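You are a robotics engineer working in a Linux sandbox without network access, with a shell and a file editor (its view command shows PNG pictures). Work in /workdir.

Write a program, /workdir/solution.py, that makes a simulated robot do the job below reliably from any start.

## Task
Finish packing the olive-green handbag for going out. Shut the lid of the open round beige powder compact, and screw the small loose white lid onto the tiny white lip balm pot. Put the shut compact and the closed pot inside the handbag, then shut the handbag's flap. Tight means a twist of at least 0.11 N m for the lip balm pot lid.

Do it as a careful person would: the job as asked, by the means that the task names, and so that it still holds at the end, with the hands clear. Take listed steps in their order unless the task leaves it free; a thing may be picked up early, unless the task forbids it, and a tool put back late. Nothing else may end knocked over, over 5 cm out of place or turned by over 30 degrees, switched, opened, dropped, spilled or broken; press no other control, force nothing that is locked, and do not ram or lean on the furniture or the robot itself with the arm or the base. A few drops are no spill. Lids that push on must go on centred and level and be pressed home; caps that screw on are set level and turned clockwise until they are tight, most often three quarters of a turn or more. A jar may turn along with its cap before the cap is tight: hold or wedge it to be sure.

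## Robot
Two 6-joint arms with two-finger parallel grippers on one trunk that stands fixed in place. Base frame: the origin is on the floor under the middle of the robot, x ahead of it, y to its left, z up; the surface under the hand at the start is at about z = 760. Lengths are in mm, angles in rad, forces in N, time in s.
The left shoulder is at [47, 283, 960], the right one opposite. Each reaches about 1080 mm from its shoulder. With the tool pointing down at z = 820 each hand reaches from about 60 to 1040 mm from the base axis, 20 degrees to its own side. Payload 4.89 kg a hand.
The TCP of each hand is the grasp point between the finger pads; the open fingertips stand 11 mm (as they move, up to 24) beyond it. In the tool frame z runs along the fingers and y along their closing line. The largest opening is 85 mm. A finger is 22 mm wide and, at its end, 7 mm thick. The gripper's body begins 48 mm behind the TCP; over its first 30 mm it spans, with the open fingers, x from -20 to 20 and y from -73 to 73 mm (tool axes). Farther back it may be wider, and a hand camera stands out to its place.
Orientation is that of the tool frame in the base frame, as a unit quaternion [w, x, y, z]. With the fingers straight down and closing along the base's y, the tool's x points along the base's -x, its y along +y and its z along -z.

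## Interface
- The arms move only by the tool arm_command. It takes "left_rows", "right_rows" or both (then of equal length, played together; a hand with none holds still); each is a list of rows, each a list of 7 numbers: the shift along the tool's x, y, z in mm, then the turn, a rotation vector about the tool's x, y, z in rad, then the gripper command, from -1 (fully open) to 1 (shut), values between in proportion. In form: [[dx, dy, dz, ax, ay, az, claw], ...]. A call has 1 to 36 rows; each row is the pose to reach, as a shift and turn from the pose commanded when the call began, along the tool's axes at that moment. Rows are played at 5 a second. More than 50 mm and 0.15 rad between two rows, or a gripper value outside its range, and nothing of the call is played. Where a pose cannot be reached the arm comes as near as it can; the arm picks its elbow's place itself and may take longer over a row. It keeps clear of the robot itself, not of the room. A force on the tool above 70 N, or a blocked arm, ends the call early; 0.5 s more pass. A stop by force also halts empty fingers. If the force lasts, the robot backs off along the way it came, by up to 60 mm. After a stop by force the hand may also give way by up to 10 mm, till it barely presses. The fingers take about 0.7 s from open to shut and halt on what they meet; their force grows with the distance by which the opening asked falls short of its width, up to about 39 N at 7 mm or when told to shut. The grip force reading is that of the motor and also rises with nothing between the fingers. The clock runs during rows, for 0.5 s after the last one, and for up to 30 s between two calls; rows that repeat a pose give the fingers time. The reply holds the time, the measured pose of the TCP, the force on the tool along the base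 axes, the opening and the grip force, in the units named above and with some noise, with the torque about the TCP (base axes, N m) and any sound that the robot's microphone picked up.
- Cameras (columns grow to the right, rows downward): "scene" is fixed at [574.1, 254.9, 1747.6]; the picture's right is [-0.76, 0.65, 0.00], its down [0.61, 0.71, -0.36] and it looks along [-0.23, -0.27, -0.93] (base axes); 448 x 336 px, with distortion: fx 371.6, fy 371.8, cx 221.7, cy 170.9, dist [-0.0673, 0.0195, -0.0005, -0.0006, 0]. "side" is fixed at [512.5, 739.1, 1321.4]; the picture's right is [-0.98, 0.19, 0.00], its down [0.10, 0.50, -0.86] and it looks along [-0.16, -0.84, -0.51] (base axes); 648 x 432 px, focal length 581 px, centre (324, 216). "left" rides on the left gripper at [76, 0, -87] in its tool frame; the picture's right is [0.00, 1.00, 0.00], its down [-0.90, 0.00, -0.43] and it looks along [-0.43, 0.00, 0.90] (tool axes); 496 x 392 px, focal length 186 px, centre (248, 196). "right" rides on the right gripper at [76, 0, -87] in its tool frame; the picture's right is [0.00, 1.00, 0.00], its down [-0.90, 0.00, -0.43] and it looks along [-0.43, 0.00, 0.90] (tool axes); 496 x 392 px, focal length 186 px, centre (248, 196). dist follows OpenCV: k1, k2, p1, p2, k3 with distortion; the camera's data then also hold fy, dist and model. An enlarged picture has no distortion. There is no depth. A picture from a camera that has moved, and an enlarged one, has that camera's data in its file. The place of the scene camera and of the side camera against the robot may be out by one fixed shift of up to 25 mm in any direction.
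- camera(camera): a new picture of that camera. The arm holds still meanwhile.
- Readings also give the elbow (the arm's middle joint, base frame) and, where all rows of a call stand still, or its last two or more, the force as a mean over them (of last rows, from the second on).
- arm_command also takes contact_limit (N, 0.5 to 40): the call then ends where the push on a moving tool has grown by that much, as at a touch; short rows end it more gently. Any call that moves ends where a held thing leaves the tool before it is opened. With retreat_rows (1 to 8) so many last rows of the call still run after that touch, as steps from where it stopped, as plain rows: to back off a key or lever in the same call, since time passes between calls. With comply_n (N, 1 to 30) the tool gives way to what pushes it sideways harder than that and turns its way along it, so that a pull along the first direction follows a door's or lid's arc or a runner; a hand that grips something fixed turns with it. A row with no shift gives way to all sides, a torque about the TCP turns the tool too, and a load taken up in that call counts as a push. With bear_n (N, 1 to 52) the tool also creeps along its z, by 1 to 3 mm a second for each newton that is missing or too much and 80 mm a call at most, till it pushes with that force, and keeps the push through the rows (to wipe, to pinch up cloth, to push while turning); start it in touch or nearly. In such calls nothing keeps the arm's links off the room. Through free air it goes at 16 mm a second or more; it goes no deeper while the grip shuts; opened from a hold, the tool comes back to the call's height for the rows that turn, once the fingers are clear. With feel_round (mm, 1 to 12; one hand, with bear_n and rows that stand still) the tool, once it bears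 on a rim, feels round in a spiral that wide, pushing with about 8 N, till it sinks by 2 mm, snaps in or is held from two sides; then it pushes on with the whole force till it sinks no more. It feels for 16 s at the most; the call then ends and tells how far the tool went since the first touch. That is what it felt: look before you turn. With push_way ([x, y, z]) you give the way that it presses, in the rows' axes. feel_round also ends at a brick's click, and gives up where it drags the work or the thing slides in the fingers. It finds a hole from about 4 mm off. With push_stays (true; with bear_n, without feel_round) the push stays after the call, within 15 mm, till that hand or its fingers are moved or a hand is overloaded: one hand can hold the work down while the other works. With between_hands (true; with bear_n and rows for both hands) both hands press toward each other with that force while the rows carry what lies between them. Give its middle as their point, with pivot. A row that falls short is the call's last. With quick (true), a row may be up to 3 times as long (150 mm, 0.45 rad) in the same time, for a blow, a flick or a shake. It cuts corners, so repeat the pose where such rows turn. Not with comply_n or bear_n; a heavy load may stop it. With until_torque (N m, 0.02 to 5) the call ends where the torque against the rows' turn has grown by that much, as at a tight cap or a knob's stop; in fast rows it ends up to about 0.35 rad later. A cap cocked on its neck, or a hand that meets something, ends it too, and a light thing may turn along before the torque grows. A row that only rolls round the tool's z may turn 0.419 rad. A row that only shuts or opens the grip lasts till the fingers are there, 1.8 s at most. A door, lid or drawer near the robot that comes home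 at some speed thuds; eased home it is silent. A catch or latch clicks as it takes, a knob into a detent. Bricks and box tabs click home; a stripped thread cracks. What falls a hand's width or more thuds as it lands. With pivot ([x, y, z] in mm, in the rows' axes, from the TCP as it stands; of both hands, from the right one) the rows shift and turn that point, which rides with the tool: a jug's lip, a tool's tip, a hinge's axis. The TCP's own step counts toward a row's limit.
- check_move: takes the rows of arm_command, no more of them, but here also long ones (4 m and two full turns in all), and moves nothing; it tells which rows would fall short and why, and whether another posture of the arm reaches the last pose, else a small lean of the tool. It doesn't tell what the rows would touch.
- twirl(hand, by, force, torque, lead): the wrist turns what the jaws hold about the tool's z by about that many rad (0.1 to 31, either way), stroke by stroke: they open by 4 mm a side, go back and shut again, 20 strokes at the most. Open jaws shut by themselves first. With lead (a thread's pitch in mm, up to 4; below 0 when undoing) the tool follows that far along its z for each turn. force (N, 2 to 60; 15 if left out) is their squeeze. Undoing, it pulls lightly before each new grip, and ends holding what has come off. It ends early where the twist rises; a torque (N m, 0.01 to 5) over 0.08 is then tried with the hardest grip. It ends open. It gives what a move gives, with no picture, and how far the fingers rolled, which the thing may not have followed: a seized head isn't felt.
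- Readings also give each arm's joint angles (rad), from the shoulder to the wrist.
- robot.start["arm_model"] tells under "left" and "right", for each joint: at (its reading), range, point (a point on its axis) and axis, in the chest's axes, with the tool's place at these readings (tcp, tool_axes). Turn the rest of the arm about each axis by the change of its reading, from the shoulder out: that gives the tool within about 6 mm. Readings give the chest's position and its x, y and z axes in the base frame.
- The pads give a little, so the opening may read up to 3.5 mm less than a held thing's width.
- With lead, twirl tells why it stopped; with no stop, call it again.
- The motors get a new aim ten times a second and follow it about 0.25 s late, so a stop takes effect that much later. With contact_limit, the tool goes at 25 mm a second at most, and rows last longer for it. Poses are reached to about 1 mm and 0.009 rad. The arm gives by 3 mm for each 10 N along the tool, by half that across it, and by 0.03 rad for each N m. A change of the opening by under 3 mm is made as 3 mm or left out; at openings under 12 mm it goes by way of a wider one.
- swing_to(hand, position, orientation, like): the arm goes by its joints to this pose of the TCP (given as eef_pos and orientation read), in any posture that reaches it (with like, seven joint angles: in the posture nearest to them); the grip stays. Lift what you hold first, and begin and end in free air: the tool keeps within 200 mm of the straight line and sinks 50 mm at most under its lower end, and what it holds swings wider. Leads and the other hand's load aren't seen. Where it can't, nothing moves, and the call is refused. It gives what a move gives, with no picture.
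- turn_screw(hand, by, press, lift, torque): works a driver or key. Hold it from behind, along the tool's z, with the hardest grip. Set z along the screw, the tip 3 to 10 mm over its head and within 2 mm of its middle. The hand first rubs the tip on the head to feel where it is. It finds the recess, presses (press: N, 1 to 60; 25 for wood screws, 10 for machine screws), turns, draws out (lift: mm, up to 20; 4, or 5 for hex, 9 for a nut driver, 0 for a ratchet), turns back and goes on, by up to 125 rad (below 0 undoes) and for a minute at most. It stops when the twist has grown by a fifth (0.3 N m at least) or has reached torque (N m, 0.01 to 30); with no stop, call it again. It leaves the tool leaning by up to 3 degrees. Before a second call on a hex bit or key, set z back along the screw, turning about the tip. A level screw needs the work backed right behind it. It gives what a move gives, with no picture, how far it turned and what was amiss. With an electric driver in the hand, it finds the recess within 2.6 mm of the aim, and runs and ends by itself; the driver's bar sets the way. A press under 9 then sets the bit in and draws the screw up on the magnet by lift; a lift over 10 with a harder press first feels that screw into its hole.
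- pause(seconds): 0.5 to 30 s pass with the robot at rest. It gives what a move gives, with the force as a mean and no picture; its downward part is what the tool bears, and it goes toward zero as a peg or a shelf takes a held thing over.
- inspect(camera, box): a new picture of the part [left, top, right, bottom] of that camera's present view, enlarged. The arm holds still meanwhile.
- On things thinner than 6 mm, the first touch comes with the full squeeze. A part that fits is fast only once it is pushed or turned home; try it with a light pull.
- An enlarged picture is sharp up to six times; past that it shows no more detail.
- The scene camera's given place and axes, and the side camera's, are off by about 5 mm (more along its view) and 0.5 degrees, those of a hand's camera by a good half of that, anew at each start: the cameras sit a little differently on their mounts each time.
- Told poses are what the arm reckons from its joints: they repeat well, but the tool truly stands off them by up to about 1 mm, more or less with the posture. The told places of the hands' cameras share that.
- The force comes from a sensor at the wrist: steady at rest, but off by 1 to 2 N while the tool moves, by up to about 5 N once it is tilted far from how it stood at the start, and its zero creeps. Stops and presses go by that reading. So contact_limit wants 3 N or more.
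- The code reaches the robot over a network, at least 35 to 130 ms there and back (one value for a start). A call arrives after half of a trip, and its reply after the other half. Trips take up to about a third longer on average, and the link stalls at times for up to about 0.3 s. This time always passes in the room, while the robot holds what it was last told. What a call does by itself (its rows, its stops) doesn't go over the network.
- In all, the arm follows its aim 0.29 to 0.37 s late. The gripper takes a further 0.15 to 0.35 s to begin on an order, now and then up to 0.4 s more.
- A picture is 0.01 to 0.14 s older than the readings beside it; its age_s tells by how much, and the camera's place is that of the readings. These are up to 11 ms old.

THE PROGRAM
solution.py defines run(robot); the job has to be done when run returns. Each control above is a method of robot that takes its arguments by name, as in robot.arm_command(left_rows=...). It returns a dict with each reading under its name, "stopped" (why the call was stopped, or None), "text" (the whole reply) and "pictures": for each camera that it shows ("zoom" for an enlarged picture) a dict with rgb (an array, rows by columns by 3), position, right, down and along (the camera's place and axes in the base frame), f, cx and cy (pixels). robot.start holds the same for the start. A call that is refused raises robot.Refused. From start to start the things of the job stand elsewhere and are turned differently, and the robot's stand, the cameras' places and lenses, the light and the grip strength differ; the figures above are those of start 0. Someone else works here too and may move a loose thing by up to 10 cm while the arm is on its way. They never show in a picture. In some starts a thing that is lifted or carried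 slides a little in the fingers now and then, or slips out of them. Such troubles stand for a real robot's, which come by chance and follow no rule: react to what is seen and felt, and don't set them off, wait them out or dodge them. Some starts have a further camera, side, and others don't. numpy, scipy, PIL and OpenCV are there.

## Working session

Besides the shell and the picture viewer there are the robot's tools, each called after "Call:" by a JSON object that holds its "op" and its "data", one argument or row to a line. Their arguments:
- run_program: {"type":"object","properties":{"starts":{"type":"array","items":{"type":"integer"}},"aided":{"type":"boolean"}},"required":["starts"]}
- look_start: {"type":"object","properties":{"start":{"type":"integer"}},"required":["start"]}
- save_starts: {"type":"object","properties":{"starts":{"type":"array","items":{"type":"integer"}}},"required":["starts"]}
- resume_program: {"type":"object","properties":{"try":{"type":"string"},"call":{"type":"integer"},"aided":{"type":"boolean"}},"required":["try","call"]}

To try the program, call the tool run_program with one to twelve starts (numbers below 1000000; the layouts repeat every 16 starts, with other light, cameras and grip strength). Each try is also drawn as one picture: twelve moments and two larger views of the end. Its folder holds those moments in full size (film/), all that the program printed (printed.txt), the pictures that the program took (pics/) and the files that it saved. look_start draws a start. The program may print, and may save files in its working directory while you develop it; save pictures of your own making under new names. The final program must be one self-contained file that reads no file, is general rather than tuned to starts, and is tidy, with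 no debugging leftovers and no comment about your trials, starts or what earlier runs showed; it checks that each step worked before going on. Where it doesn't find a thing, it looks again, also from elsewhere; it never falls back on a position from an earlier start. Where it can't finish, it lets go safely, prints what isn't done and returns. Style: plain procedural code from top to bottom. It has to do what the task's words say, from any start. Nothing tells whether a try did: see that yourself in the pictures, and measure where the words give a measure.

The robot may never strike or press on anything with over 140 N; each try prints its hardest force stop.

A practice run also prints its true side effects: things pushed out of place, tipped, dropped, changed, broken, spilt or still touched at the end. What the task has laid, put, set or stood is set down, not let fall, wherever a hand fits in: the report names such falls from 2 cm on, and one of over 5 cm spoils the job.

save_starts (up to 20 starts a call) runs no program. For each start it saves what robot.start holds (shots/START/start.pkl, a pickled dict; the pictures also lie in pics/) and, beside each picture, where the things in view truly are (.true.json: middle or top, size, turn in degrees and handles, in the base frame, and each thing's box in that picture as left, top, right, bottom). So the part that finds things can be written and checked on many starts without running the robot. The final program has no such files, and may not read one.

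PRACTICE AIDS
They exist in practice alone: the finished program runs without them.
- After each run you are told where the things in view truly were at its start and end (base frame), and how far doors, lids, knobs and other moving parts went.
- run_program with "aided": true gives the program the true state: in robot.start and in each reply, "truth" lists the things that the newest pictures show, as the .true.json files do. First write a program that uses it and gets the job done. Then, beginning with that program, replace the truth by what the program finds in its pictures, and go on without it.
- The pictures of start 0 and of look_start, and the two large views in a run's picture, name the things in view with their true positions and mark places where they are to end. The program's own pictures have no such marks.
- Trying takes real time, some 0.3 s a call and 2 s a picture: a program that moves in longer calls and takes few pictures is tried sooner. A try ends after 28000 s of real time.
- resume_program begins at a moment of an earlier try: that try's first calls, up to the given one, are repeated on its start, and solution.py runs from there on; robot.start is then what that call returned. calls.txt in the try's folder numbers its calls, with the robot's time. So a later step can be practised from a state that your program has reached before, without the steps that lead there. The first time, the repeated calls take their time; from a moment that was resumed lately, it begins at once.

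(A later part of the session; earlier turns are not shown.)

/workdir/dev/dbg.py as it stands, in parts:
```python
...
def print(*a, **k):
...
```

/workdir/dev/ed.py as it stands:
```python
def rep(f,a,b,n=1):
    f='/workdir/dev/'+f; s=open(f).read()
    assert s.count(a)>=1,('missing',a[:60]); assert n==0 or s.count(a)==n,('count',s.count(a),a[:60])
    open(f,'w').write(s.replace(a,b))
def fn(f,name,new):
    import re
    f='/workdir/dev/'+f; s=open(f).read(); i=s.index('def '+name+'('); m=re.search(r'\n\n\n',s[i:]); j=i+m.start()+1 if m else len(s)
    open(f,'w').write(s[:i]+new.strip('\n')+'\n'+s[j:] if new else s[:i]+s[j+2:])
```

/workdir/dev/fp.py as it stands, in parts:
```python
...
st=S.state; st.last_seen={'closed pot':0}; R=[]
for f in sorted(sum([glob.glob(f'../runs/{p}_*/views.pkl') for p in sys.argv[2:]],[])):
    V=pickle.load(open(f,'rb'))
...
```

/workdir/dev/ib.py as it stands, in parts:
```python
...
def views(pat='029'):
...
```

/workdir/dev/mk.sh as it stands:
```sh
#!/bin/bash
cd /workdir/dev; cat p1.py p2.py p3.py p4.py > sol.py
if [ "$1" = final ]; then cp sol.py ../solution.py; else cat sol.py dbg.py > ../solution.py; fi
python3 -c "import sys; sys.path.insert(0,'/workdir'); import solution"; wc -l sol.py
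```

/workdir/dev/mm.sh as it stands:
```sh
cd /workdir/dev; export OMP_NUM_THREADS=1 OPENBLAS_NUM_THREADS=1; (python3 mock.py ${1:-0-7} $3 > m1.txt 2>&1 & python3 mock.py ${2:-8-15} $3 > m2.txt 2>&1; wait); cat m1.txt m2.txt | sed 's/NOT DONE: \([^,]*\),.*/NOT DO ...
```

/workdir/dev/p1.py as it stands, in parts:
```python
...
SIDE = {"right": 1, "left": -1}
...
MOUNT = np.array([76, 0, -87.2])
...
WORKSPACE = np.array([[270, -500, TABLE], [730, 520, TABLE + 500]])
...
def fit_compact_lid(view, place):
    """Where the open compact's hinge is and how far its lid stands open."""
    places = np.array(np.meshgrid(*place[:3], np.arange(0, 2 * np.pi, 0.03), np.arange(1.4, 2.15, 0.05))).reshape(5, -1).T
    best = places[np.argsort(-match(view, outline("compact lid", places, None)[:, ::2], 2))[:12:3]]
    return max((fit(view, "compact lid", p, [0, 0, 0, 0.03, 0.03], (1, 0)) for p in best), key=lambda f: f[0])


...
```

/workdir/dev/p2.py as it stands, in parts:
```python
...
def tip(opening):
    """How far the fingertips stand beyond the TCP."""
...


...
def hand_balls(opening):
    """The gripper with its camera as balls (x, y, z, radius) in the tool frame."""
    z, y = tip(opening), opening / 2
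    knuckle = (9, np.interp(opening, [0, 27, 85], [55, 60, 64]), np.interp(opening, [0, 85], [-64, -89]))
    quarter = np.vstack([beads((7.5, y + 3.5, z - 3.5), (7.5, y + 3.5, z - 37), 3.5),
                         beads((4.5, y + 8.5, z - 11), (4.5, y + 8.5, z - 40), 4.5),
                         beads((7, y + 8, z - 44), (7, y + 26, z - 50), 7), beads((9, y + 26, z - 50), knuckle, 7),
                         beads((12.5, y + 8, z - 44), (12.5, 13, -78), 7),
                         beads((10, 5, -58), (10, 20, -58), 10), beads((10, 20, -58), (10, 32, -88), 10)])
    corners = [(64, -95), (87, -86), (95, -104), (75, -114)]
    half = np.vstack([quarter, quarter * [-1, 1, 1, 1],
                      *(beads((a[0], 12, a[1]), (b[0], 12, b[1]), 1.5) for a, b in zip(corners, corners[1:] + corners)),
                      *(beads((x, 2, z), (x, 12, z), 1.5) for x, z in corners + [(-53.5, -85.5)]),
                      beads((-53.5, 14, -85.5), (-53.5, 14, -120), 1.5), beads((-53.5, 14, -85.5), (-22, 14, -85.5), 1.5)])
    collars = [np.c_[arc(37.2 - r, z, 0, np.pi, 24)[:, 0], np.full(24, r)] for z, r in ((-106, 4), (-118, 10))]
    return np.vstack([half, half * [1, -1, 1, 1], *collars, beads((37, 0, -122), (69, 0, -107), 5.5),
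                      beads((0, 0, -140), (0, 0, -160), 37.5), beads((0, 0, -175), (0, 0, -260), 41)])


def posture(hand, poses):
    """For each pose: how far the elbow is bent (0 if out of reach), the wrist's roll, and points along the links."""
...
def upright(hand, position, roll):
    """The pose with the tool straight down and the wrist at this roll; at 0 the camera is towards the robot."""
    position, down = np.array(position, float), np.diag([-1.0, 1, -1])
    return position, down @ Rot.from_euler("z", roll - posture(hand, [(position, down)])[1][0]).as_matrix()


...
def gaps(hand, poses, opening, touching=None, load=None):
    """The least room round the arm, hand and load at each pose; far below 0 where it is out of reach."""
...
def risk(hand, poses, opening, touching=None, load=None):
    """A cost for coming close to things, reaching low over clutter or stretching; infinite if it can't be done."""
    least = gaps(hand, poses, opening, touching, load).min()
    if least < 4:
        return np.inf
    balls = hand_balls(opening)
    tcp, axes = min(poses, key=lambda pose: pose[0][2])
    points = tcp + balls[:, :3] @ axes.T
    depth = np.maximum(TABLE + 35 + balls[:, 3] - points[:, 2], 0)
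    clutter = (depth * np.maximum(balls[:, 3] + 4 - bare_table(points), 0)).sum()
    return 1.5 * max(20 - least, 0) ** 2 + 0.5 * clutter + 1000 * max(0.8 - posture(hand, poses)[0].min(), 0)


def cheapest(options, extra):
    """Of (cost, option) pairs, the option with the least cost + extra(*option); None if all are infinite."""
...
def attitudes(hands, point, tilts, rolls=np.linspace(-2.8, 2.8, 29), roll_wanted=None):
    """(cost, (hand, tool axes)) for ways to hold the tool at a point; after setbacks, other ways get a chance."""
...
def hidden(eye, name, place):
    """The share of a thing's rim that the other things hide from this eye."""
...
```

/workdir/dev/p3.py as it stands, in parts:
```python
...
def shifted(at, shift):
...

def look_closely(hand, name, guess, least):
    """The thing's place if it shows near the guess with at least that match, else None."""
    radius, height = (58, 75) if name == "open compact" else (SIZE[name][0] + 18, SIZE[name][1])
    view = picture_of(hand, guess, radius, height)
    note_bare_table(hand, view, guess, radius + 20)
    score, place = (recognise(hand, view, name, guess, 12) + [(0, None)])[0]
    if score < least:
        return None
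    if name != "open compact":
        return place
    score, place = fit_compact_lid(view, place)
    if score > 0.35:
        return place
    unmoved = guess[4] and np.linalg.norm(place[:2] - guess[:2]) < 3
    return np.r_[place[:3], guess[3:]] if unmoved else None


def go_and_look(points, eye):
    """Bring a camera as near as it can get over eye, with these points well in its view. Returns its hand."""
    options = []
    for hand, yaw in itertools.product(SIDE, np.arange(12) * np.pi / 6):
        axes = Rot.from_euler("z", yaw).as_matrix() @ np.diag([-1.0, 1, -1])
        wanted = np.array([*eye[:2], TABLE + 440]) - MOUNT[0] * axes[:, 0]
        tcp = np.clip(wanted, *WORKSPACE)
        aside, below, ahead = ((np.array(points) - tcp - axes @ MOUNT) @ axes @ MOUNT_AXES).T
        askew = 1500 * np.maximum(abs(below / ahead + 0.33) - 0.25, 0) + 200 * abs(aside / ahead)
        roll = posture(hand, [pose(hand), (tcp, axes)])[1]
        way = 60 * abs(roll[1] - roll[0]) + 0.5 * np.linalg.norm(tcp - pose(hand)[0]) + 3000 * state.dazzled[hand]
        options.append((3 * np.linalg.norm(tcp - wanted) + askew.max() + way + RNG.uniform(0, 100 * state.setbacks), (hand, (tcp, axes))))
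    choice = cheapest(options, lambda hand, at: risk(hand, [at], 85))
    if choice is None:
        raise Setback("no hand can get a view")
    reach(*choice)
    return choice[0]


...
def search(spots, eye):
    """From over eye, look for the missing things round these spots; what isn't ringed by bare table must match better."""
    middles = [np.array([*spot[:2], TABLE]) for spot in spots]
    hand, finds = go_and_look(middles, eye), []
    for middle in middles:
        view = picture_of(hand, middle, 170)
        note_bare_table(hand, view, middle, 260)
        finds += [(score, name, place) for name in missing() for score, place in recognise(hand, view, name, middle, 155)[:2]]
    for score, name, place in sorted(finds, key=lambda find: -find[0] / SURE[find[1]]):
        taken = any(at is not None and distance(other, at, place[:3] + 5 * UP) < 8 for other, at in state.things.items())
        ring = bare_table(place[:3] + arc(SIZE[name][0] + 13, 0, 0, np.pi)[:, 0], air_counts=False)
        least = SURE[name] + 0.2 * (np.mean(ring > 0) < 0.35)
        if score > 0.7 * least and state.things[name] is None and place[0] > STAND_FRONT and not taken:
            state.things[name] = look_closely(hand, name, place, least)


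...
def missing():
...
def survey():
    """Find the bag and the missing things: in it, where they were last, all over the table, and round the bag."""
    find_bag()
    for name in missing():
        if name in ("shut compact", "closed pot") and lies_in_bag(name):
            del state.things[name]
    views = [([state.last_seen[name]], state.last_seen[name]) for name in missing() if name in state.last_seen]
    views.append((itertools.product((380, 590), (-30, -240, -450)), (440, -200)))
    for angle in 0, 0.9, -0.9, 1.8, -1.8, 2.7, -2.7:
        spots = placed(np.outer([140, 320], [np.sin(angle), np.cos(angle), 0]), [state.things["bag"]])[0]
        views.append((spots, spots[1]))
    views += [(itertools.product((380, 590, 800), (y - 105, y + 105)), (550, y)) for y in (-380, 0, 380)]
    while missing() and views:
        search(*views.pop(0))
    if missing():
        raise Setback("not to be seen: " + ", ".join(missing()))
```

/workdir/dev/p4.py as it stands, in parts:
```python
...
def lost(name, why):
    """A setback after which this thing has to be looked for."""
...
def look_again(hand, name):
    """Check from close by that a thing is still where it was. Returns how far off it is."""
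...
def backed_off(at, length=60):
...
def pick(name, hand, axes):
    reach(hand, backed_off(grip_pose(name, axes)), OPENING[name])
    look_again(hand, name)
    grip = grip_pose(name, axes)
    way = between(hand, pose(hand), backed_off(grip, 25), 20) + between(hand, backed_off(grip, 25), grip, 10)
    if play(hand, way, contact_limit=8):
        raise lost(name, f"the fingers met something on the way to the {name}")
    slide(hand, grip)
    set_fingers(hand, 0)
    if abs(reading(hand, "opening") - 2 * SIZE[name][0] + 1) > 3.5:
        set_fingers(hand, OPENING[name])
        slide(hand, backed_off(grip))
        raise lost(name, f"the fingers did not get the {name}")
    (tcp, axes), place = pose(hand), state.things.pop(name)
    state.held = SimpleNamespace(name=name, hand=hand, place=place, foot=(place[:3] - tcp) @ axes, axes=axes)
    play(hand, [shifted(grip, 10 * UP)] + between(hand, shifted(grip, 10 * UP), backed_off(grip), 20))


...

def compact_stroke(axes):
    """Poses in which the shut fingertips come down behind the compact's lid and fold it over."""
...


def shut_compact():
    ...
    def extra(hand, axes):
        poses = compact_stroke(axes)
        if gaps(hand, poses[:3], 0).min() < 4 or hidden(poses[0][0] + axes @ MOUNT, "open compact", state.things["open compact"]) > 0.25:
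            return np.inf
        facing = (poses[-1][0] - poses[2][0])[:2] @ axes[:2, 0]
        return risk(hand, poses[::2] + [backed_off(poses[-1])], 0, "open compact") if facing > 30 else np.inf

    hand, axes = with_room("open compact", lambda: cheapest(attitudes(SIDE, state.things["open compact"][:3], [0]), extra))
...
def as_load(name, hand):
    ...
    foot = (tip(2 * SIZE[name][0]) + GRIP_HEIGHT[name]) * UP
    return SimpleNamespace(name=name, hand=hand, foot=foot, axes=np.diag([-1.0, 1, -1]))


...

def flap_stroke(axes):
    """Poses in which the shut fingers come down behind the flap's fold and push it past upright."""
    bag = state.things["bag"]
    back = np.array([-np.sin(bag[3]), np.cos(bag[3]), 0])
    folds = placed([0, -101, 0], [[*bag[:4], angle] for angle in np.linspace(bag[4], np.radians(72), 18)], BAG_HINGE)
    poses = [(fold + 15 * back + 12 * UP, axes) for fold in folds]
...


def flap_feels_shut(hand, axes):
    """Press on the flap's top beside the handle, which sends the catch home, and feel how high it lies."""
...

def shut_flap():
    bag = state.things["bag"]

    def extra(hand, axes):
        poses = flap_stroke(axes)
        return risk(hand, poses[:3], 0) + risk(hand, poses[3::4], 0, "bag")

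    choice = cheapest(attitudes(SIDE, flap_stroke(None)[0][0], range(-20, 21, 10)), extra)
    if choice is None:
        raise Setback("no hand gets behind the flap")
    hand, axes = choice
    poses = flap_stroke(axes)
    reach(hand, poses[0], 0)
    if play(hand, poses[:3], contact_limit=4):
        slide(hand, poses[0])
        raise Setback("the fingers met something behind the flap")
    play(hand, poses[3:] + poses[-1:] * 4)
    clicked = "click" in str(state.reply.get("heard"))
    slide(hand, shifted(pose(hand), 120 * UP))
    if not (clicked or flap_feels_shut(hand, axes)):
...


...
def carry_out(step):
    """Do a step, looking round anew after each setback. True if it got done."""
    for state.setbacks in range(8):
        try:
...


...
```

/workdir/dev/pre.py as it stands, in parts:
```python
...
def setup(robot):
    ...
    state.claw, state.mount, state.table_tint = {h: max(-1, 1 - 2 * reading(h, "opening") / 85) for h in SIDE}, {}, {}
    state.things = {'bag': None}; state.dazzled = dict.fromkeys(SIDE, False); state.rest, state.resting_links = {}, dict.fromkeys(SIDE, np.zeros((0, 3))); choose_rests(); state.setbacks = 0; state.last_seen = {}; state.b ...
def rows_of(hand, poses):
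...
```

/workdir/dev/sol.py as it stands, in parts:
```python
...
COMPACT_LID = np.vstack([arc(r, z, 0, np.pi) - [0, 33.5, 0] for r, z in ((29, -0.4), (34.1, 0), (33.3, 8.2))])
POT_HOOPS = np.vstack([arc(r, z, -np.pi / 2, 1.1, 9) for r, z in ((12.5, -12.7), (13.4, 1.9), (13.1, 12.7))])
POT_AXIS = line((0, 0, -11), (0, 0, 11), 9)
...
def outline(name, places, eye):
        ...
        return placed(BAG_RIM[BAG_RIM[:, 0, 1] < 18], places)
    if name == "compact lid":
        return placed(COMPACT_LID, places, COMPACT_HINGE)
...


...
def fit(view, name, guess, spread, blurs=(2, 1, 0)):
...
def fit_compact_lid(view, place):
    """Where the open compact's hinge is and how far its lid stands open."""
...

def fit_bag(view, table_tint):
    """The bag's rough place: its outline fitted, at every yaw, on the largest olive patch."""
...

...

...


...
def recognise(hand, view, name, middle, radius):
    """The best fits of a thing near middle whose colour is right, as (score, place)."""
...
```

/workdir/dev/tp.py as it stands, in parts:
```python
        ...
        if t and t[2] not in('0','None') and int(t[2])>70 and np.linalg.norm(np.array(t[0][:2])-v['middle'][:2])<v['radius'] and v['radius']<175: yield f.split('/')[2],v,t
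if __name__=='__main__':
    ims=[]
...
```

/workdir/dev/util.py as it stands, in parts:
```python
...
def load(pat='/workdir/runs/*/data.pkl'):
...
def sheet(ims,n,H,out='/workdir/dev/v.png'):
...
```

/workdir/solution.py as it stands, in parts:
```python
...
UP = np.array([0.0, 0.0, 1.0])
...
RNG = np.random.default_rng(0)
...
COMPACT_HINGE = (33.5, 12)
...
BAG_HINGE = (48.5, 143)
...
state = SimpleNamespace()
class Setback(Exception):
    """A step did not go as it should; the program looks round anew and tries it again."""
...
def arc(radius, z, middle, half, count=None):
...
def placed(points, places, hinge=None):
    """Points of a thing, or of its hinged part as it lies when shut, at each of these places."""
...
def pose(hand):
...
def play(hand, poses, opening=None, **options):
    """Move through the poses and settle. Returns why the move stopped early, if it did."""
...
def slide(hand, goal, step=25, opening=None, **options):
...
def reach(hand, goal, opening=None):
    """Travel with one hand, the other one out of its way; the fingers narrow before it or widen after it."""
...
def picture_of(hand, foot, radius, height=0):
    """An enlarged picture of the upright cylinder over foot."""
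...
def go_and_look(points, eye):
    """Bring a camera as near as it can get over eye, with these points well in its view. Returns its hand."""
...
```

Call:
{"op": "run_program", "data": {
  "starts": [52],
  "aided": true
}}

```text
start 52: the program ran to its end; ended at 174 s after 81 calls; force stops 0; side effects: palette rose was pushed out of place; binder clip was pushed out of place; picture: runs/033_start52/film.png
truly, at the start (base frame, mm): beige compact lid middle [479.0, -153.0, 804.0], turned to 100.1 degrees (shut 0.0, open 120.0); lip balm pot middle [428.0, -88.0, 771.0], turned -3.0 degrees; olive handbag top [569.0, 96.0, 766.0], turned 51.0 degrees; powder compact middle [467.0, -195.0, 766.0], turned -15.0 degrees; olive handbag flap middle [490.0, 161.0, 951.0], turned to 150.0 degrees (shut 0.0, open 150.0); olive handbag middle [569.0, 96.0, 830.0], turned 51.0 degrees; nude eyeshadow palette lid middle [610.0, -190.0, 771.0], turned to -0.0 degrees (shut 0.0, open 120.0); nude eyeshadow palette middle [610.0, -190.0, 764.0], turned -98.0 degrees
truly, at the end (base frame, mm): beige compact lid middle [479.0, -153.0, 804.0], turned to 100.1 degrees (shut 0.0, open 120.0); lip balm pot middle [428.0, -88.0, 771.0], turned -3.0 degrees; olive handbag top [544.0, 117.0, 766.0], turned 51.0 degrees; powder compact middle [467.0, -195.0, 766.0], turned -15.0 degrees; olive handbag flap middle [464.0, 181.0, 951.0], turned to 150.0 degrees (shut 0.0, open 150.0); hand cream pot lid middle [757.0, -5.0, 796.0], turned -81.0 degrees; hand cream pot middle [757.0, -5.0, 779.0], turned -81.0 degrees; binder clip lever middle [642.0, -61.0, 768.0], turned to -0.0 degrees (shut 0.0, open 41.0); binder clip middle [644.0, -63.0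, 764.0], turned -131.0 degrees; highlighter box middle [590.0, -80.0, 764.0], turned -48.0 degrees; nail polish bottle middle [825.0, -34.0, 781.0], turned -90.0 degrees; nail polish bottle cap middle [825.0, -34.0, 797.0], turned -90.0 degrees; nail polish bottle middle [819.0, -82.0, 781.0], turned -90.0 degrees; nail polish bottle cap middle [819.0, -82.0, 797.0], turned -90.0 degrees; olive handbag middle [544.0, 117.0, 830.0], turned 51.0 degrees; nail polish bottle middle [825.0, -130.0, 781.0], turned -90.0 degrees
truly, parts that move: beige compact lid turns from 0 (shut) to 120 (open) degrees: 100.1 at the start, 100.1 to 100.1 on the way, 100.1 at the end; olive handbag flap turns from 0 (shut) to 150 (open) degrees: 150 at the start, 150 to 150 on the way, 150 at the end; nude eyeshadow palette lid turns from 0 (shut) to 120 (open) degrees: -0 at the start, -0 to -0 on the way, -0 at the end; binder clip lever turns from 0 (shut) to 41 (open) degrees: -0 at the start, -0 to -0 on the way, -0 at the end; rose eyeshadow palette lid turns from 0 (shut) to 120 (open) degrees: -0 at the start, -0 to -0 on the way, -0 at the end
dir -124 model 62 real 60 ; dir -142 model 52 real 52 ; dir -160 model 57 real 56 ; dir -178 model 55 real 53 ; dir 163 model 57 real 55 ; dir 145 model 54 real 53 ; dir 128 model 60 real 58 ; dir 110 model 66 real 66 ; dir 92 model 67 real 66 ; dir 74 model 67 real 66 ; dir 56 model 64 real 63 ; dir 39 model 82 real 81 ; dir 21 model 94 real 93 ; dir 4 model 97 real 97 ; dir -13 model 97 real 97 ; dir -31 model 89 real 88 ; dir -50 model 71 real 69 ; dir -68 model 66 real 65 ; dir -86 model 67 real 66 ;
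```

```bash
cd /workdir/dev; cat > e6.py <<'EOF'
from ed import rep,fn
rep('p2.py','''    collars = [np.c_[arc(37.2 - r, z, 0, np.pi, 24)[:, 0], np.full(24, r)] for z, r in ((-106, 4), (-118, 10))]''','''    collars = [np.c_[arc(48 - r, z, 0, np.pi, 32)[:, 0], np.full(32, r)] for z, r in ((-105, 4), (-116, 10), (-132, 10))]''')
rep('p2.py','''    least = gaps(hand, poses, opening, touching, load).min()
''','''    least = gaps(hand, poses, opening, touching, load).min() - 4 * state.bumps
''')
rep('p4.py','''        raise lost(name, f"the fingers met something on the way to the {name}")''','''        slide(hand, backed_off(grip))
        look_again(hand, name)
        state.bumps += 1
        raise Setback(f"the hand met something on the way to the {name}")''')
rep('p4.py','''    for state.setbacks in''','''    state.bumps = 0
    for state.setbacks in''')
rep('pre.py','state.setbacks = 0;','state.setbacks = state.bumps = 0;')
fn('p4.py','compact_stroke','''
def folding(place, hinge, point, outward, last, axes):
    """Poses in which the shut fingertips come down behind a point of a hinged part and fold it to the last angle."""
    poses = []
    for angle in np.linspace(place[4] + 0.3, last, 15):
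        on, off = placed([point, np.add(point, outward)], [[*place[:4], angle]], hinge)[0]
        towards = (on - off) @ axes
        poses.append((on - axes @ [*np.clip(4 * towards[:2], -1, 1) * [11, 7], tip(0)], axes))
    return [backed_off(poses[0], 40), backed_off(poses[0], 15)] + poses


def compact_stroke(axes):
    """A lid that is nearly shut is pressed in its middle, since it hardly shows where its hinge is."""
    place = state.things["open compact"]
    return folding(place, COMPACT_HINGE, [0, -55 if place[4] > 0.4 else -34, 9], UP, 0.14, axes)
''')
fn('p4.py','flap_stroke','''
def flap_stroke(axes):
    """The flap is pushed near its free edge till it is past upright and sinks by itself."""
    return folding(state.things["bag"], BAG_HINGE, [0, -101, -66], [0, -1, 0], np.radians(65), axes)
''')
rep('p4.py','''    if play(hand, poses[:3], contact_limit=4):
        slide(hand, poses[0])
        raise Setback("the fingers met something behind the flap")
    play(hand, poses[3:] + poses[-1:] * 4)
''','''    play(hand, poses + poses[-1:] * 4, contact_limit=4)
''')
EOF
python3 e6.py; ./mk.sh; cat > hook2.py <<'EOF'
_sc = shut_compact
def shut_compact():
    n = 'open compact'; p = state.things[n]
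    for a in np.radians([78, 58, 38, 22, 9]):
        h = 'right'; ax = min((upright(h, p[:3], r)[1] for r in np.linspace(-2.7, 2.7, 30)), key=lambda x: x[:2, 0] @ [-np.sin(p[3]), np.cos(p[3])])
        P = folding(p, COMPACT_HINGE, [0, -55, 9], UP, a, ax)
        reach(h, P[0], 0); picture_of(h, p, 58, 75); play(h, P[:3] + P[2:]); slide(h, backed_off(pose(h))); p = state.things[n] = np.r_[p[:4], a]
        h = go_and_look([p[:3]], p[:3] + RNG.uniform(-120, 120, 3)); picture_of(h, p[:3] + [40, -30, 0], 170); picture_of(h, p, 58, 75)
    _sc()
def screw_lid_on(): pass
tighten_lid = pack_compact = pack_pot = screw_lid_on
EOF
cat hook2.py >> ../solution.py
```

```text
1119 sol.py
```

Call:
{"op": "run_program", "data": {
  "starts": [71,73,68],
  "aided": true
}}

```text
start 71: the program ran to its end; ended at 257 s after 164 calls; force stops 0; side effects: none; picture: runs/034_start71/film.png
truly, at the start (base frame, mm): beige compact lid middle [504.0, -79.0, 804.0], turned to 100.1 degrees (shut 0.0, open 120.0); lip balm pot middle [295.0, -69.0, 771.0], turned 98.0 degrees; olive handbag top [372.0, 334.0, 766.0], turned 32.0 degrees; powder compact middle [525.0, -41.0, 766.0], turned 151.0 degrees; olive handbag flap middle [318.0, 421.0, 951.0], turned to 150.0 degrees (shut 0.0, open 150.0); olive handbag middle [372.0, 334.0, 830.0], turned 32.0 degrees; lip balm pot lid middle [360.0, 10.0, 765.0], turned 90.0 degrees; highlighter box middle [640.0, -30.0, 764.0], turned -48.0 degrees
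truly, at the end (base frame, mm): beige compact lid middle [525.0, -42.0, 781.0], turned to 6.8 degrees (shut 0.0, open 120.0); lip balm pot middle [295.0, -69.0, 771.0], turned 98.0 degrees; olive handbag top [372.0, 334.0, 766.0], turned 32.0 degrees; powder compact middle [525.0, -41.0, 766.0], turned 151.0 degrees; olive handbag flap middle [318.0, 421.0, 951.0], turned to 150.0 degrees (shut 0.0, open 150.0)
truly, parts that move: beige compact lid turns from 0 (shut) to 120 (open) degrees: 100.1 at the start, 6.8 to 100.1 on the way, 6.8 at the end; olive handbag flap turns from 0 (shut) to 150 (open) degrees: 150 at the start, 150 to 150 on the way, 150 at the end; nude eyeshadow palette lid turns from 0 (shut) to 120 (open) degrees: -0 at the start, -0 to -0 on the way, -0 at the end; binder clip lever turns from 0 (shut) to 41 (open) degrees: -0 at the start, -0 to -0 on the way, -0 at the end; rose eyeshadow palette lid turns from 0 (shut) to 120 (open) degrees: -0 at the start, -0 to -0 on the way, -0 at the end
Setback: the open compact is not where it was
Setback: no hand can get a view
Setback: no hand can get a view
Setback: no hand can get a view
Setback: no hand can get a view
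Setback: no hand can get a view
Setback: no hand can get a view
Setback: no hand can get a view
Not done: shutting the compact, screwing the lid on, tightening the lid, packing the compact, packing the pot, shutting the flap

start 73: the program ran to its end; ended at 843 s after 526 calls; force stops 0; side effects: none; picture: runs/034_start73/film.png
truly, at the start (base frame, mm): beige compact lid middle [519.0, -161.0, 804.0], turned to 100.1 degrees (shut 0.0, open 120.0); lip balm pot middle [378.0, -286.0, 771.0], turned 177.0 degrees; powder compact middle [504.0, -202.0, 766.0], turned -20.0 degrees; olive handbag flap middle [674.0, 163.0, 951.0], turned to 150.0 degrees (shut 0.0, open 150.0)
truly, at the end (base frame, mm): beige compact lid middle [504.0, -201.0, 782.0], turned to 7.3 degrees (shut 0.0, open 120.0); lip balm pot middle [378.0, -286.0, 771.0], turned 177.0 degrees; powder compact middle [504.0, -202.0, 766.0], turned -20.0 degrees; olive handbag flap middle [674.0, 163.0, 951.0], turned to 150.0 degrees (shut 0.0, open 150.0)
truly, parts that move: beige compact lid turns from 0 (shut) to 120 (open) degrees: 100.1 at the start, 7.3 to 100.1 on the way, 7.3 at the end; olive handbag flap turns from 0 (shut) to 150 (open) degrees: 150 at the start, 150 to 150 on the way, 150 at the end; nude eyeshadow palette lid turns from 0 (shut) to 120 (open) degrees: -0 at the start, -0 to -0 on the way, -0 at the end; binder clip lever turns from 0 (shut) to 41 (open) degrees: -0 at the start, -0 to -0 on the way, -0 at the end; rose eyeshadow palette lid turns from 0 (shut) to 120 (open) degrees: -0 at the start, -0 to -0 on the way, -0 at the end; pink compact lid turns from 0 (shut) to 120 (open) degrees: -0 at the start, -0 to -0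 on the way, -0 at the end; desk fan vanes turns from 0 (shut) to 180 (open) degrees: -0 at the start, -0 to -0 on the way, -0 at the end; water spray bottle trigger turns from 0 (shut) to 20 (open) degrees: -0 at the start, -0 to -0 on the way, -0 at the end
Setback: the open compact is not where it was
Setback: not to be seen: open compact
Setback: not to be seen: open compact
Setback: not to be seen: open compact
Setback: not to be seen: open compact
Setback: not to be seen: open compact
Setback: not to be seen: open compact
Setback: not to be seen: open compact
Not done: shutting the compact, screwing the lid on, tightening the lid, packing the compact, packing the pot, shutting the flap

start 68: the program ran to its end; ended at 801 s after 507 calls; force stops 0; side effects: none; picture: runs/034_start68/film.png
truly, at the start (base frame, mm): beige compact lid middle [479.0, -153.0, 804.0], turned to 100.1 degrees (shut 0.0, open 120.0); lip balm pot middle [428.0, -88.0, 771.0], turned -3.0 degrees; olive handbag top [569.0, 96.0, 766.0], turned 51.0 degrees; powder compact middle [467.0, -195.0, 766.0], turned -15.0 degrees; olive handbag flap middle [490.0, 161.0, 951.0], turned to 150.0 degrees (shut 0.0, open 150.0)
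truly, at the end (base frame, mm): beige compact lid middle [467.0, -194.0, 782.0], turned to 8.1 degrees (shut 0.0, open 120.0); lip balm pot middle [428.0, -88.0, 771.0], turned -3.0 degrees; olive handbag top [569.0, 96.0, 766.0], turned 51.0 degrees; powder compact middle [467.0, -195.0, 766.0], turned -15.0 degrees; olive handbag flap middle [490.0, 161.0, 951.0], turned to 150.0 degrees (shut 0.0, open 150.0)
truly, parts that move: beige compact lid turns from 0 (shut) to 120 (open) degrees: 100.1 at the start, 8.1 to 100.1 on the way, 8.1 at the end; olive handbag flap turns from 0 (shut) to 150 (open) degrees: 150 at the start, 150 to 150 on the way, 150 at the end; nude eyeshadow palette lid turns from 0 (shut) to 120 (open) degrees: -0 at the start, -0 to -0 on the way, -0 at the end; binder clip lever turns from 0 (shut) to 41 (open) degrees: -0 at the start, -0 to -0 on the way, -0 at the end; rose eyeshadow palette lid turns from 0 (shut) to 120 (open) degrees: -0 at the start, -0 to -0 on the way, -0 at the end; desk fan vanes turns from 0 (shut) to 180 (open) degrees: -0 at the start, -0 to -0 on the way, -0 at the end; kitchen scale tare button slides from 0 (shut) to 2 (open) mm: -0 at the start, -0 to -0 on the way, -0 at the end; water spray bottle trigger turns from 0 (shut) to 20 (open) degrees: -0 at the start, -0 to -0 on the way, -0 at the end
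Setback: the open compact is not where it was
Setback: not to be seen: open compact
Setback: not to be seen: open compact
Setback: not to be seen: open compact
Setback: not to be seen: open compact
Setback: not to be seen: open compact
Setback: not to be seen: open compact
Setback: not to be seen: open compact
Not done: shutting the compact, screwing the lid on, tightening the lid, packing the compact, packing the pot, shutting the flap
```

```bash
cd /workdir/dev; cat > aj.py <<'EOF'
import glob,pickle,re,ast
from util import *
import sol as S
def av():
  for f in sorted(glob.glob('../runs/034_*/log.txt')):
    txt=open(f).read(); V=pickle.load(open(f.replace('log.txt','views.pkl'),'rb'))
    V=[v for v in V if v['things']['open compact'] is not None and v['things']['lid'] is not None and v['things']['pot'] is not None][:16]
    for v in V[1:]: yield f.split('/')[2][-2:],v,v['things']['open compact']
  V=pickle.load(open('../runs/032_start69/views.pkl','rb'))
  for v in [v for v in V if v['call']>30 and np.linalg.norm(v['middle'][:2]-[509,-223])<60][:3]: yield '69',v,np.array([509,-223,760,np.radians(-23),np.radians(46.4)])
if __name__=='__main__':
    D=list(av()); pickle.dump(D,open('aj.pkl','wb'))
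    sheet([v['rgb'][30:-30,70:-70] for n,v,t in D if v['radius']==58][:30],10,160)
EOF
python3 aj.py
```

```text
(no output)
```

View /workdir/dev/v.png

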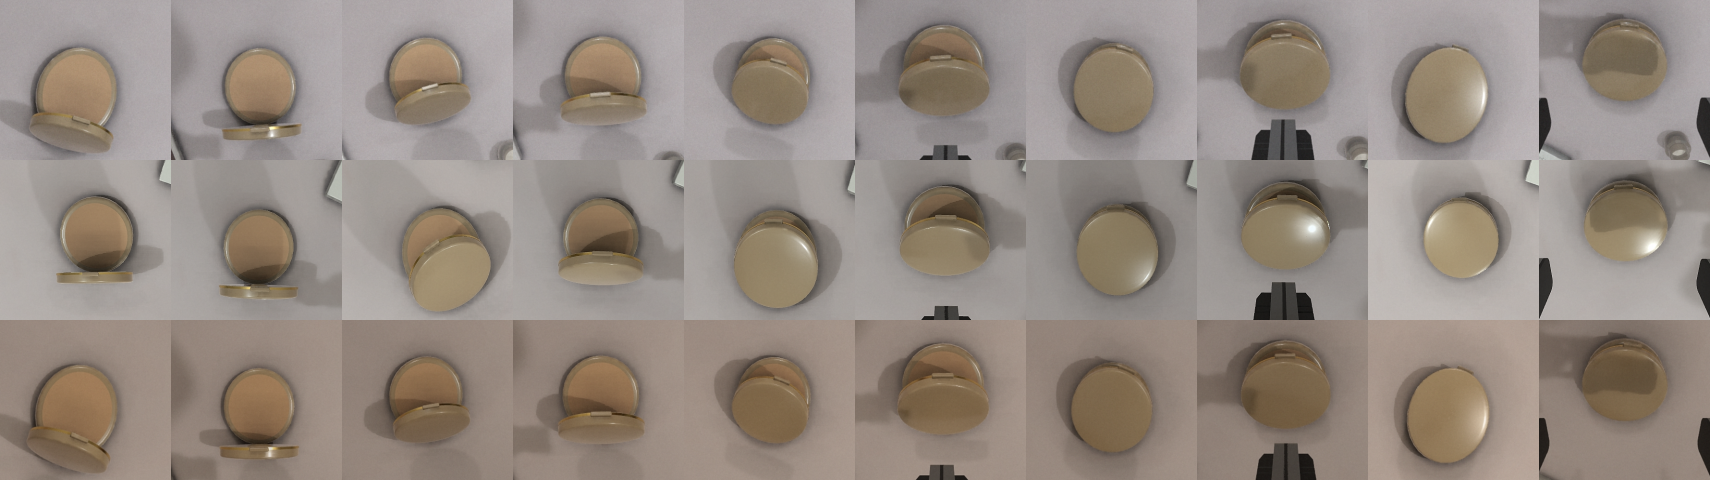

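```bash
cd /workdir/dev; cat > e7.py <<'EOF'
from ed import rep,fn
rep('p1.py','''POT_HOOPS =''','''AJAR_LID = np.vstack([arc(33.7, 8, 0, np.pi), arc(34.1, 0, -np.pi / 2, 1.3)]) - [0, 33.5, 0]
AJAR_BASE = np.vstack([arc(r, z, -np.pi / 2, 1.3, 10) for r, z in ((29, 12.6), (34, 8))])
POT_HOOPS =''')
rep('p1.py','''    if name == "compact lid":''','''    if name == "ajar compact":
        return np.concatenate([placed(AJAR_LID, places, COMPACT_HINGE), placed(AJAR_BASE, places)], 1)
    if name == "compact lid":''')
rep('p1.py','''def fit_bag(''','''def fit_ajar_compact(view, guess):
    """The place of a compact whose lid has got part of the way down and hides its base."""
    starts = [[*guess[:3], yaw, angle] for yaw in np.arange(8) * np.pi / 4 for angle in (0.3, 0.7, 1.1)]
    return max((fit(view, "ajar compact", p, [8, 8, 0, 0.3, 0.15], (12, 6, 3, 1, 0)) for p in starts), key=lambda f: f[0])


def fit_bag(''')
EOF
python3 e7.py; ./mk.sh; cat > t.py <<'EOF'
from util import *
import sol as S,time
st=S.state; st.last_seen={}
for n,v,t in pickle.load(open('aj.pkl','rb')):
    st.table_tint={'h':v['tint']}
    if v['radius']==170:
        print('\n',n,'%d:'%np.degrees(t[4]),*['%.2f d%d'%(s,np.linalg.norm(p[:2]-t[:2])) for k in('open','shut') for s,p in S.recognise('h',v,k+' compact',v['middle'],155)[:1]],end=' ')
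    else:
        t0=time.time(); s,p=S.fit_ajar_compact(v,t+[12,-9,0,0,0]); r=S.recognise('h',v,'open compact',t,12)+[(0,t)]
        print('| %.2f d%d y%d a%d [%.2f %.2f]'%(s,np.linalg.norm(p[:2]-t[:2]),(np.degrees(p[3]-t[3])+180)%360-180,np.degrees(p[4]),r[0][0],S.fit_compact_lid(v,r[0][1])[0]),end=' ')
print(time.time()-t0)
EOF
OMP_NUM_THREADS=1 python3 t.py
```

```text
1129 sol.py

 68 78: 0.37 d5 0.44 d3 | 0.56 d0 y48 a-10 [0.58 0.36] | 0.58 d0 y81 a-3 [0.64 0.39] 
 68 58: 0.27 d5 0.37 d3 | 0.67 d0 y0 a59 [0.39 0.19] | 0.62 d0 y0 a59 [0.38 0.18] 
 68 38: 0.33 d13 0.41 d10 | 0.61 d0 y-1 a40 [0.29 0.23] | 0.59 d1 y0 a39 [0.30 0.15] 
 68 22: 0.30 d3 0.61 d3 | 0.54 d3 y66 a3 [0.27 0.18] | 0.54 d0 y0 a22 [0.28 0.17] 
 68 9: 0.32 d1 0.79 d0 | 0.61 d1 y-58 a14 [0.22 0.23] | 0.57 d0 y-1 a7 [0.23 0.16] 
 71 78: 0.47 d0 0.54 d7 | 0.74 d1 y-36 a-9 [0.73 0.66] | 0.66 d1 y30 a-12 [0.65 0.39] 
 71 58: 0.27 d12 0.42 d6 | 0.77 d1 y0 a57 [0.42 0.27] | 0.68 d1 y0 a57 [0.44 0.22] 
 71 38: 0.37 d9 0.46 d7 | 0.67 d0 y0 a37 [0.32 0.22] | 0.71 d1 y0 a37 [0.31 0.17] 
 71 22: 0.33 d8 0.68 d4 | 0.66 d0 y0 a22 [0.28 0.18] | 0.60 d1 y0 a21 [0.27 0.24] 
 71 9: 0.38 d3 0.66 d1 | 0.66 d0 y0 a10 [0.30 0.22] | 0.57 d1 y-14 a6 [0.28 0.19] 
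 73 78: 0.38 d6 0.46 d4 | 0.51 d1 y-26 a17 [0.54 0.39] | 0.64 d1 y32 a-12 [0.67 0.44] 
 73 58: 0.25 d5 0.34 d4 | 0.69 d0 y0 a59 [0.39 0.20] | 0.62 d0 y0 a59 [0.43 0.18] 
 73 38: 0.34 d14 0.46 d9 | 0.65 d1 y-1 a38 [0.31 0.25] | 0.61 d1 y0 a38 [0.32 0.17] 
 73 22: 0.28 d4 0.64 d3 | 0.57 d1 y-3 a24 [0.25 0.19] | 0.56 d0 y0 a21 [0.29 0.19] 
 73 9: 0.30 d11 0.81 d0 | 0.61 d0 y-35 a11 [0.24 0.18] | 0.55 d0 y1 a6 [0.24 0.21] 
 69 46: 0.35 d16 0.46 d15 | 0.64 d0 y0 a47 [0.29 0.31] | 0.65 d0 y0 a47 [0.29 0.26] 0.7232415676116943
```

```bash
cd /workdir/dev; cat > e8.py <<'EOF'
from ed import rep,fn
rep('p1.py','np.arange(1.4, 2.15, 0.05)','np.arange(1.15, 2.15, 0.05)')
rep('p3.py','''    score, place = (recognise(hand, view, name, guess, 12)''','''    if may_be_ajar(name):
        score, place = fit_ajar_compact(view, guess)
        if score > max(0.48, fit(view, name, place, [1, 1, 0, 0, 0])[0] + 0.15):
            return place
    score, place = (recognise(hand, view, name, guess, 12)''')
rep('p3.py','''def look_closely(''','''def may_be_ajar(name):
    return name == "open compact" and name in state.last_seen


def look_closely(''')
rep('p3.py','''        finds += [(score, name, place) for name in missing() for score, place in recognise(hand, view, name, middle, 155)[:2]]
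''','''        for name in missing():
            for shape in [name] + ["shut compact"] * may_be_ajar(name):
                finds += [(score, name, place) for score, place in recognise(hand, view, shape, middle, 155)[:2]]
''')
rep('p4.py','''        poses = compact_stroke(axes)
        if gaps(hand, poses[:3], 0).min() < 4 or hidden(poses[0][0] + axes @ MOUNT, "open compact", state.things["open compact"]) > 0.25:
            return np.inf
        facing = (poses[-1][0] - poses[2][0])[:2] @ axes[:2, 0]
        return risk(hand, poses[::2] + [backed_off(poses[-1])], 0, "open compact") if facing > 30 else np.inf
''','''        poses, place = compact_stroke(axes), state.things["open compact"]
        sees_inside = axes[:2, 0] @ [np.sin(place[3]), -np.cos(place[3])] > 0.4
        if not sees_inside or gaps(hand, poses[:3], 0).min() < 4 or hidden(poses[0][0] + axes @ MOUNT, "open compact", place) > 0.25:
            return np.inf
        return risk(hand, poses[::2] + [backed_off(poses[-1])], 0, "open compact")
''')
rep('p3.py','''    for hand, yaw in itertools.product(SIDE, np.arange(12) * np.pi / 6):''','''    for hand, yaw, short in itertools.product(SIDE, np.arange(12) * np.pi / 6, (0, 0.25, 0.5)):''')
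rep('p3.py','''        tcp = np.clip(wanted, *WORKSPACE)
''','''        tcp = np.clip(wanted + short * (WORKSPACE.mean(0) - wanted) * [1, 1, 0], *WORKSPACE)
''')
fn('p4.py','shut_flap','''
def shut_flap():
    def extra(hand, axes):
        poses = flap_stroke(axes)
        return risk(hand, poses[:3], 0) + risk(hand, poses[4::4], 0, "bag")

    choice = cheapest(attitudes(SIDE, flap_stroke(DOWN)[0][0], range(-20, 21, 10)), extra)
    if choice is None:
        raise Setback("no hand gets behind the flap")
    hand, axes = choice
    poses = flap_stroke(axes)
    reach(hand, poses[0], 0)
    play(hand, poses + poses[-1:] * 4, contact_limit=6)
    clicked = "click" in str(state.reply.get("heard"))
    slide(hand, shifted(pose(hand), 120 * UP))
    if not (clicked or flap_feels_shut(hand, axes)):
        raise Setback("the flap did not shut")
    state.things["bag"][4] = 0
''')
rep('p1.py','SIDE =','DOWN = np.diag([-1.0, 1.0, -1.0])\nSIDE =')
rep('p2.py','''    position, down = np.array(position, float), np.diag([-1.0, 1, -1])
    return position, down @ Rot.from_euler("z", roll - posture(hand, [(position, down)])[1][0]).as_matrix()''','''    position = np.array(position, float)
    return position, DOWN @ Rot.from_euler("z", roll - posture(hand, [(position, DOWN)])[1][0]).as_matrix()''')
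rep('p3.py','np.diag([-1.0, 1, -1])','DOWN')
rep('p4.py','np.diag([-1.0, 1, -1])','DOWN')
EOF
python3 e8.py; ./mk.sh; sh mm.sh; cat > hook2.py <<'EOF'
_sc = shut_compact
def shut_compact():
    n = 'open compact'; p = state.things.get(n)
    if not state.setbacks:
        a = np.radians([68, 9, 30, 48, 17][int(p[3] * 1000) % 5])
        h = 'right'; ax = min((upright(h, p[:3], r)[1] for r in np.linspace(-2.7, 2.7, 30)), key=lambda x: x[:2, 0] @ [-np.sin(p[3]), np.cos(p[3])])
        P = folding(p, COMPACT_HINGE, [0, -55, 9], UP, a, ax)
        reach(h, P[0], 0); play(h, P[:3] + P[2:]); slide(h, backed_off(pose(h)))
        raise lost(n, 'test ajar %d' % np.degrees(a))
    _sc()
def screw_lid_on(): pass
tighten_lid = pack_compact = pack_pot = screw_lid_on
EOF
cat hook2.py >> ../solution.py
```

```text
1138 sol.py
0 left t154 cpu12 lid:l0>(312,-124,14) shut compact:l0>(606,183,23) closed pot:l0>(542,168,10)
1 left t184 cpu15 lid:l30>(490,-290,-3) lid:l0>(350,-224,14) shut compact:l0>(466,126,23) closed pot:l0>(522,99,9)
2 left t209 cpu15 open compact:l10>(390,-130,-3) lid:l10>(330,-30,-3) lid:l0>(457,-308,14) shut compact:l0>(538,190,23) closed pot:l0>(580,139,11)
3 left t176 cpu15 open compact:l30>(670,-90,-3) lid:l0>(366,-104,14) shut compact:l0>(439,142,25) closed pot:l0>(428,205,8)
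4 right t159 cpu13 lid:r0>(428,-88,14) shut compact:r0>(591,122,24) closed pot:r0>(566,58,6)
5 left t154 cpu13 lid:l0>(324,-108,14) shut compact:l0>(562,204,22) closed pot:l0>(615,240,9)
6 right t185 cpu13 open compact:r0>(350,-230,-3) lid:r0>(528,-270,14) shut compact:r0>(561,121,23) closed pot:r0>(572,188,12)
7 right t161 cpu13 lid:r0>(295,-69,14) shut compact:r0>(347,316,23) closed pot:r0>(410,347,9)
8 left t235 cpu16 lid:l20>(410,-130,-3) lid:r0>(644,-204,14) shut compact:l20>(470,-210,-3) shut compact:l0>(431,148,24) closed pot:l20>(590,-230,-3) closed pot:l0>(424,75,7)
9 right t155 cpu13 lid:r0>(378,-286,14) shut compact:r0>(622,66,23) closed pot:r0>(570,104,8)
10 right t155 cpu12 lid:r0>(423,-124,14) shut compact:r0>(430,66,24) closed pot:r0>(381,9,7)
11 right t186 cpu14 open compact:r10>(410,-90,-3) lid:r0>(313,-242,14) shut compact:r0>(529,192,24) closed pot:r0>(527,120,10)
12 left t153 cpu14 lid:l0>(362,85,14) shut compact:l0>(650,152,32) closed pot:l0>(635,211,17)
13 left t157 cpu14 lid:l0>(455,-76,14) shut compact:l0>(698,170,23) closed pot:l0>(638,176,9)
14 left t211 cpu18 open compact:r40>(370,-210,-3) lid:l20>(330,-110,-3) lid:l0>(489,-256,14) shut compact:l0>(599,116,23) closed pot:l0>(527,131,8)
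15 left t242 cpu19 open compact:l30>(630,-110,-3) pot:l50>(370,-290,-3) lid:r30>(530,-230,-3) lid:l0>(370,-290,14) shut compact:l0>(326,60,24) closed pot:l0>(394,67,9)
```

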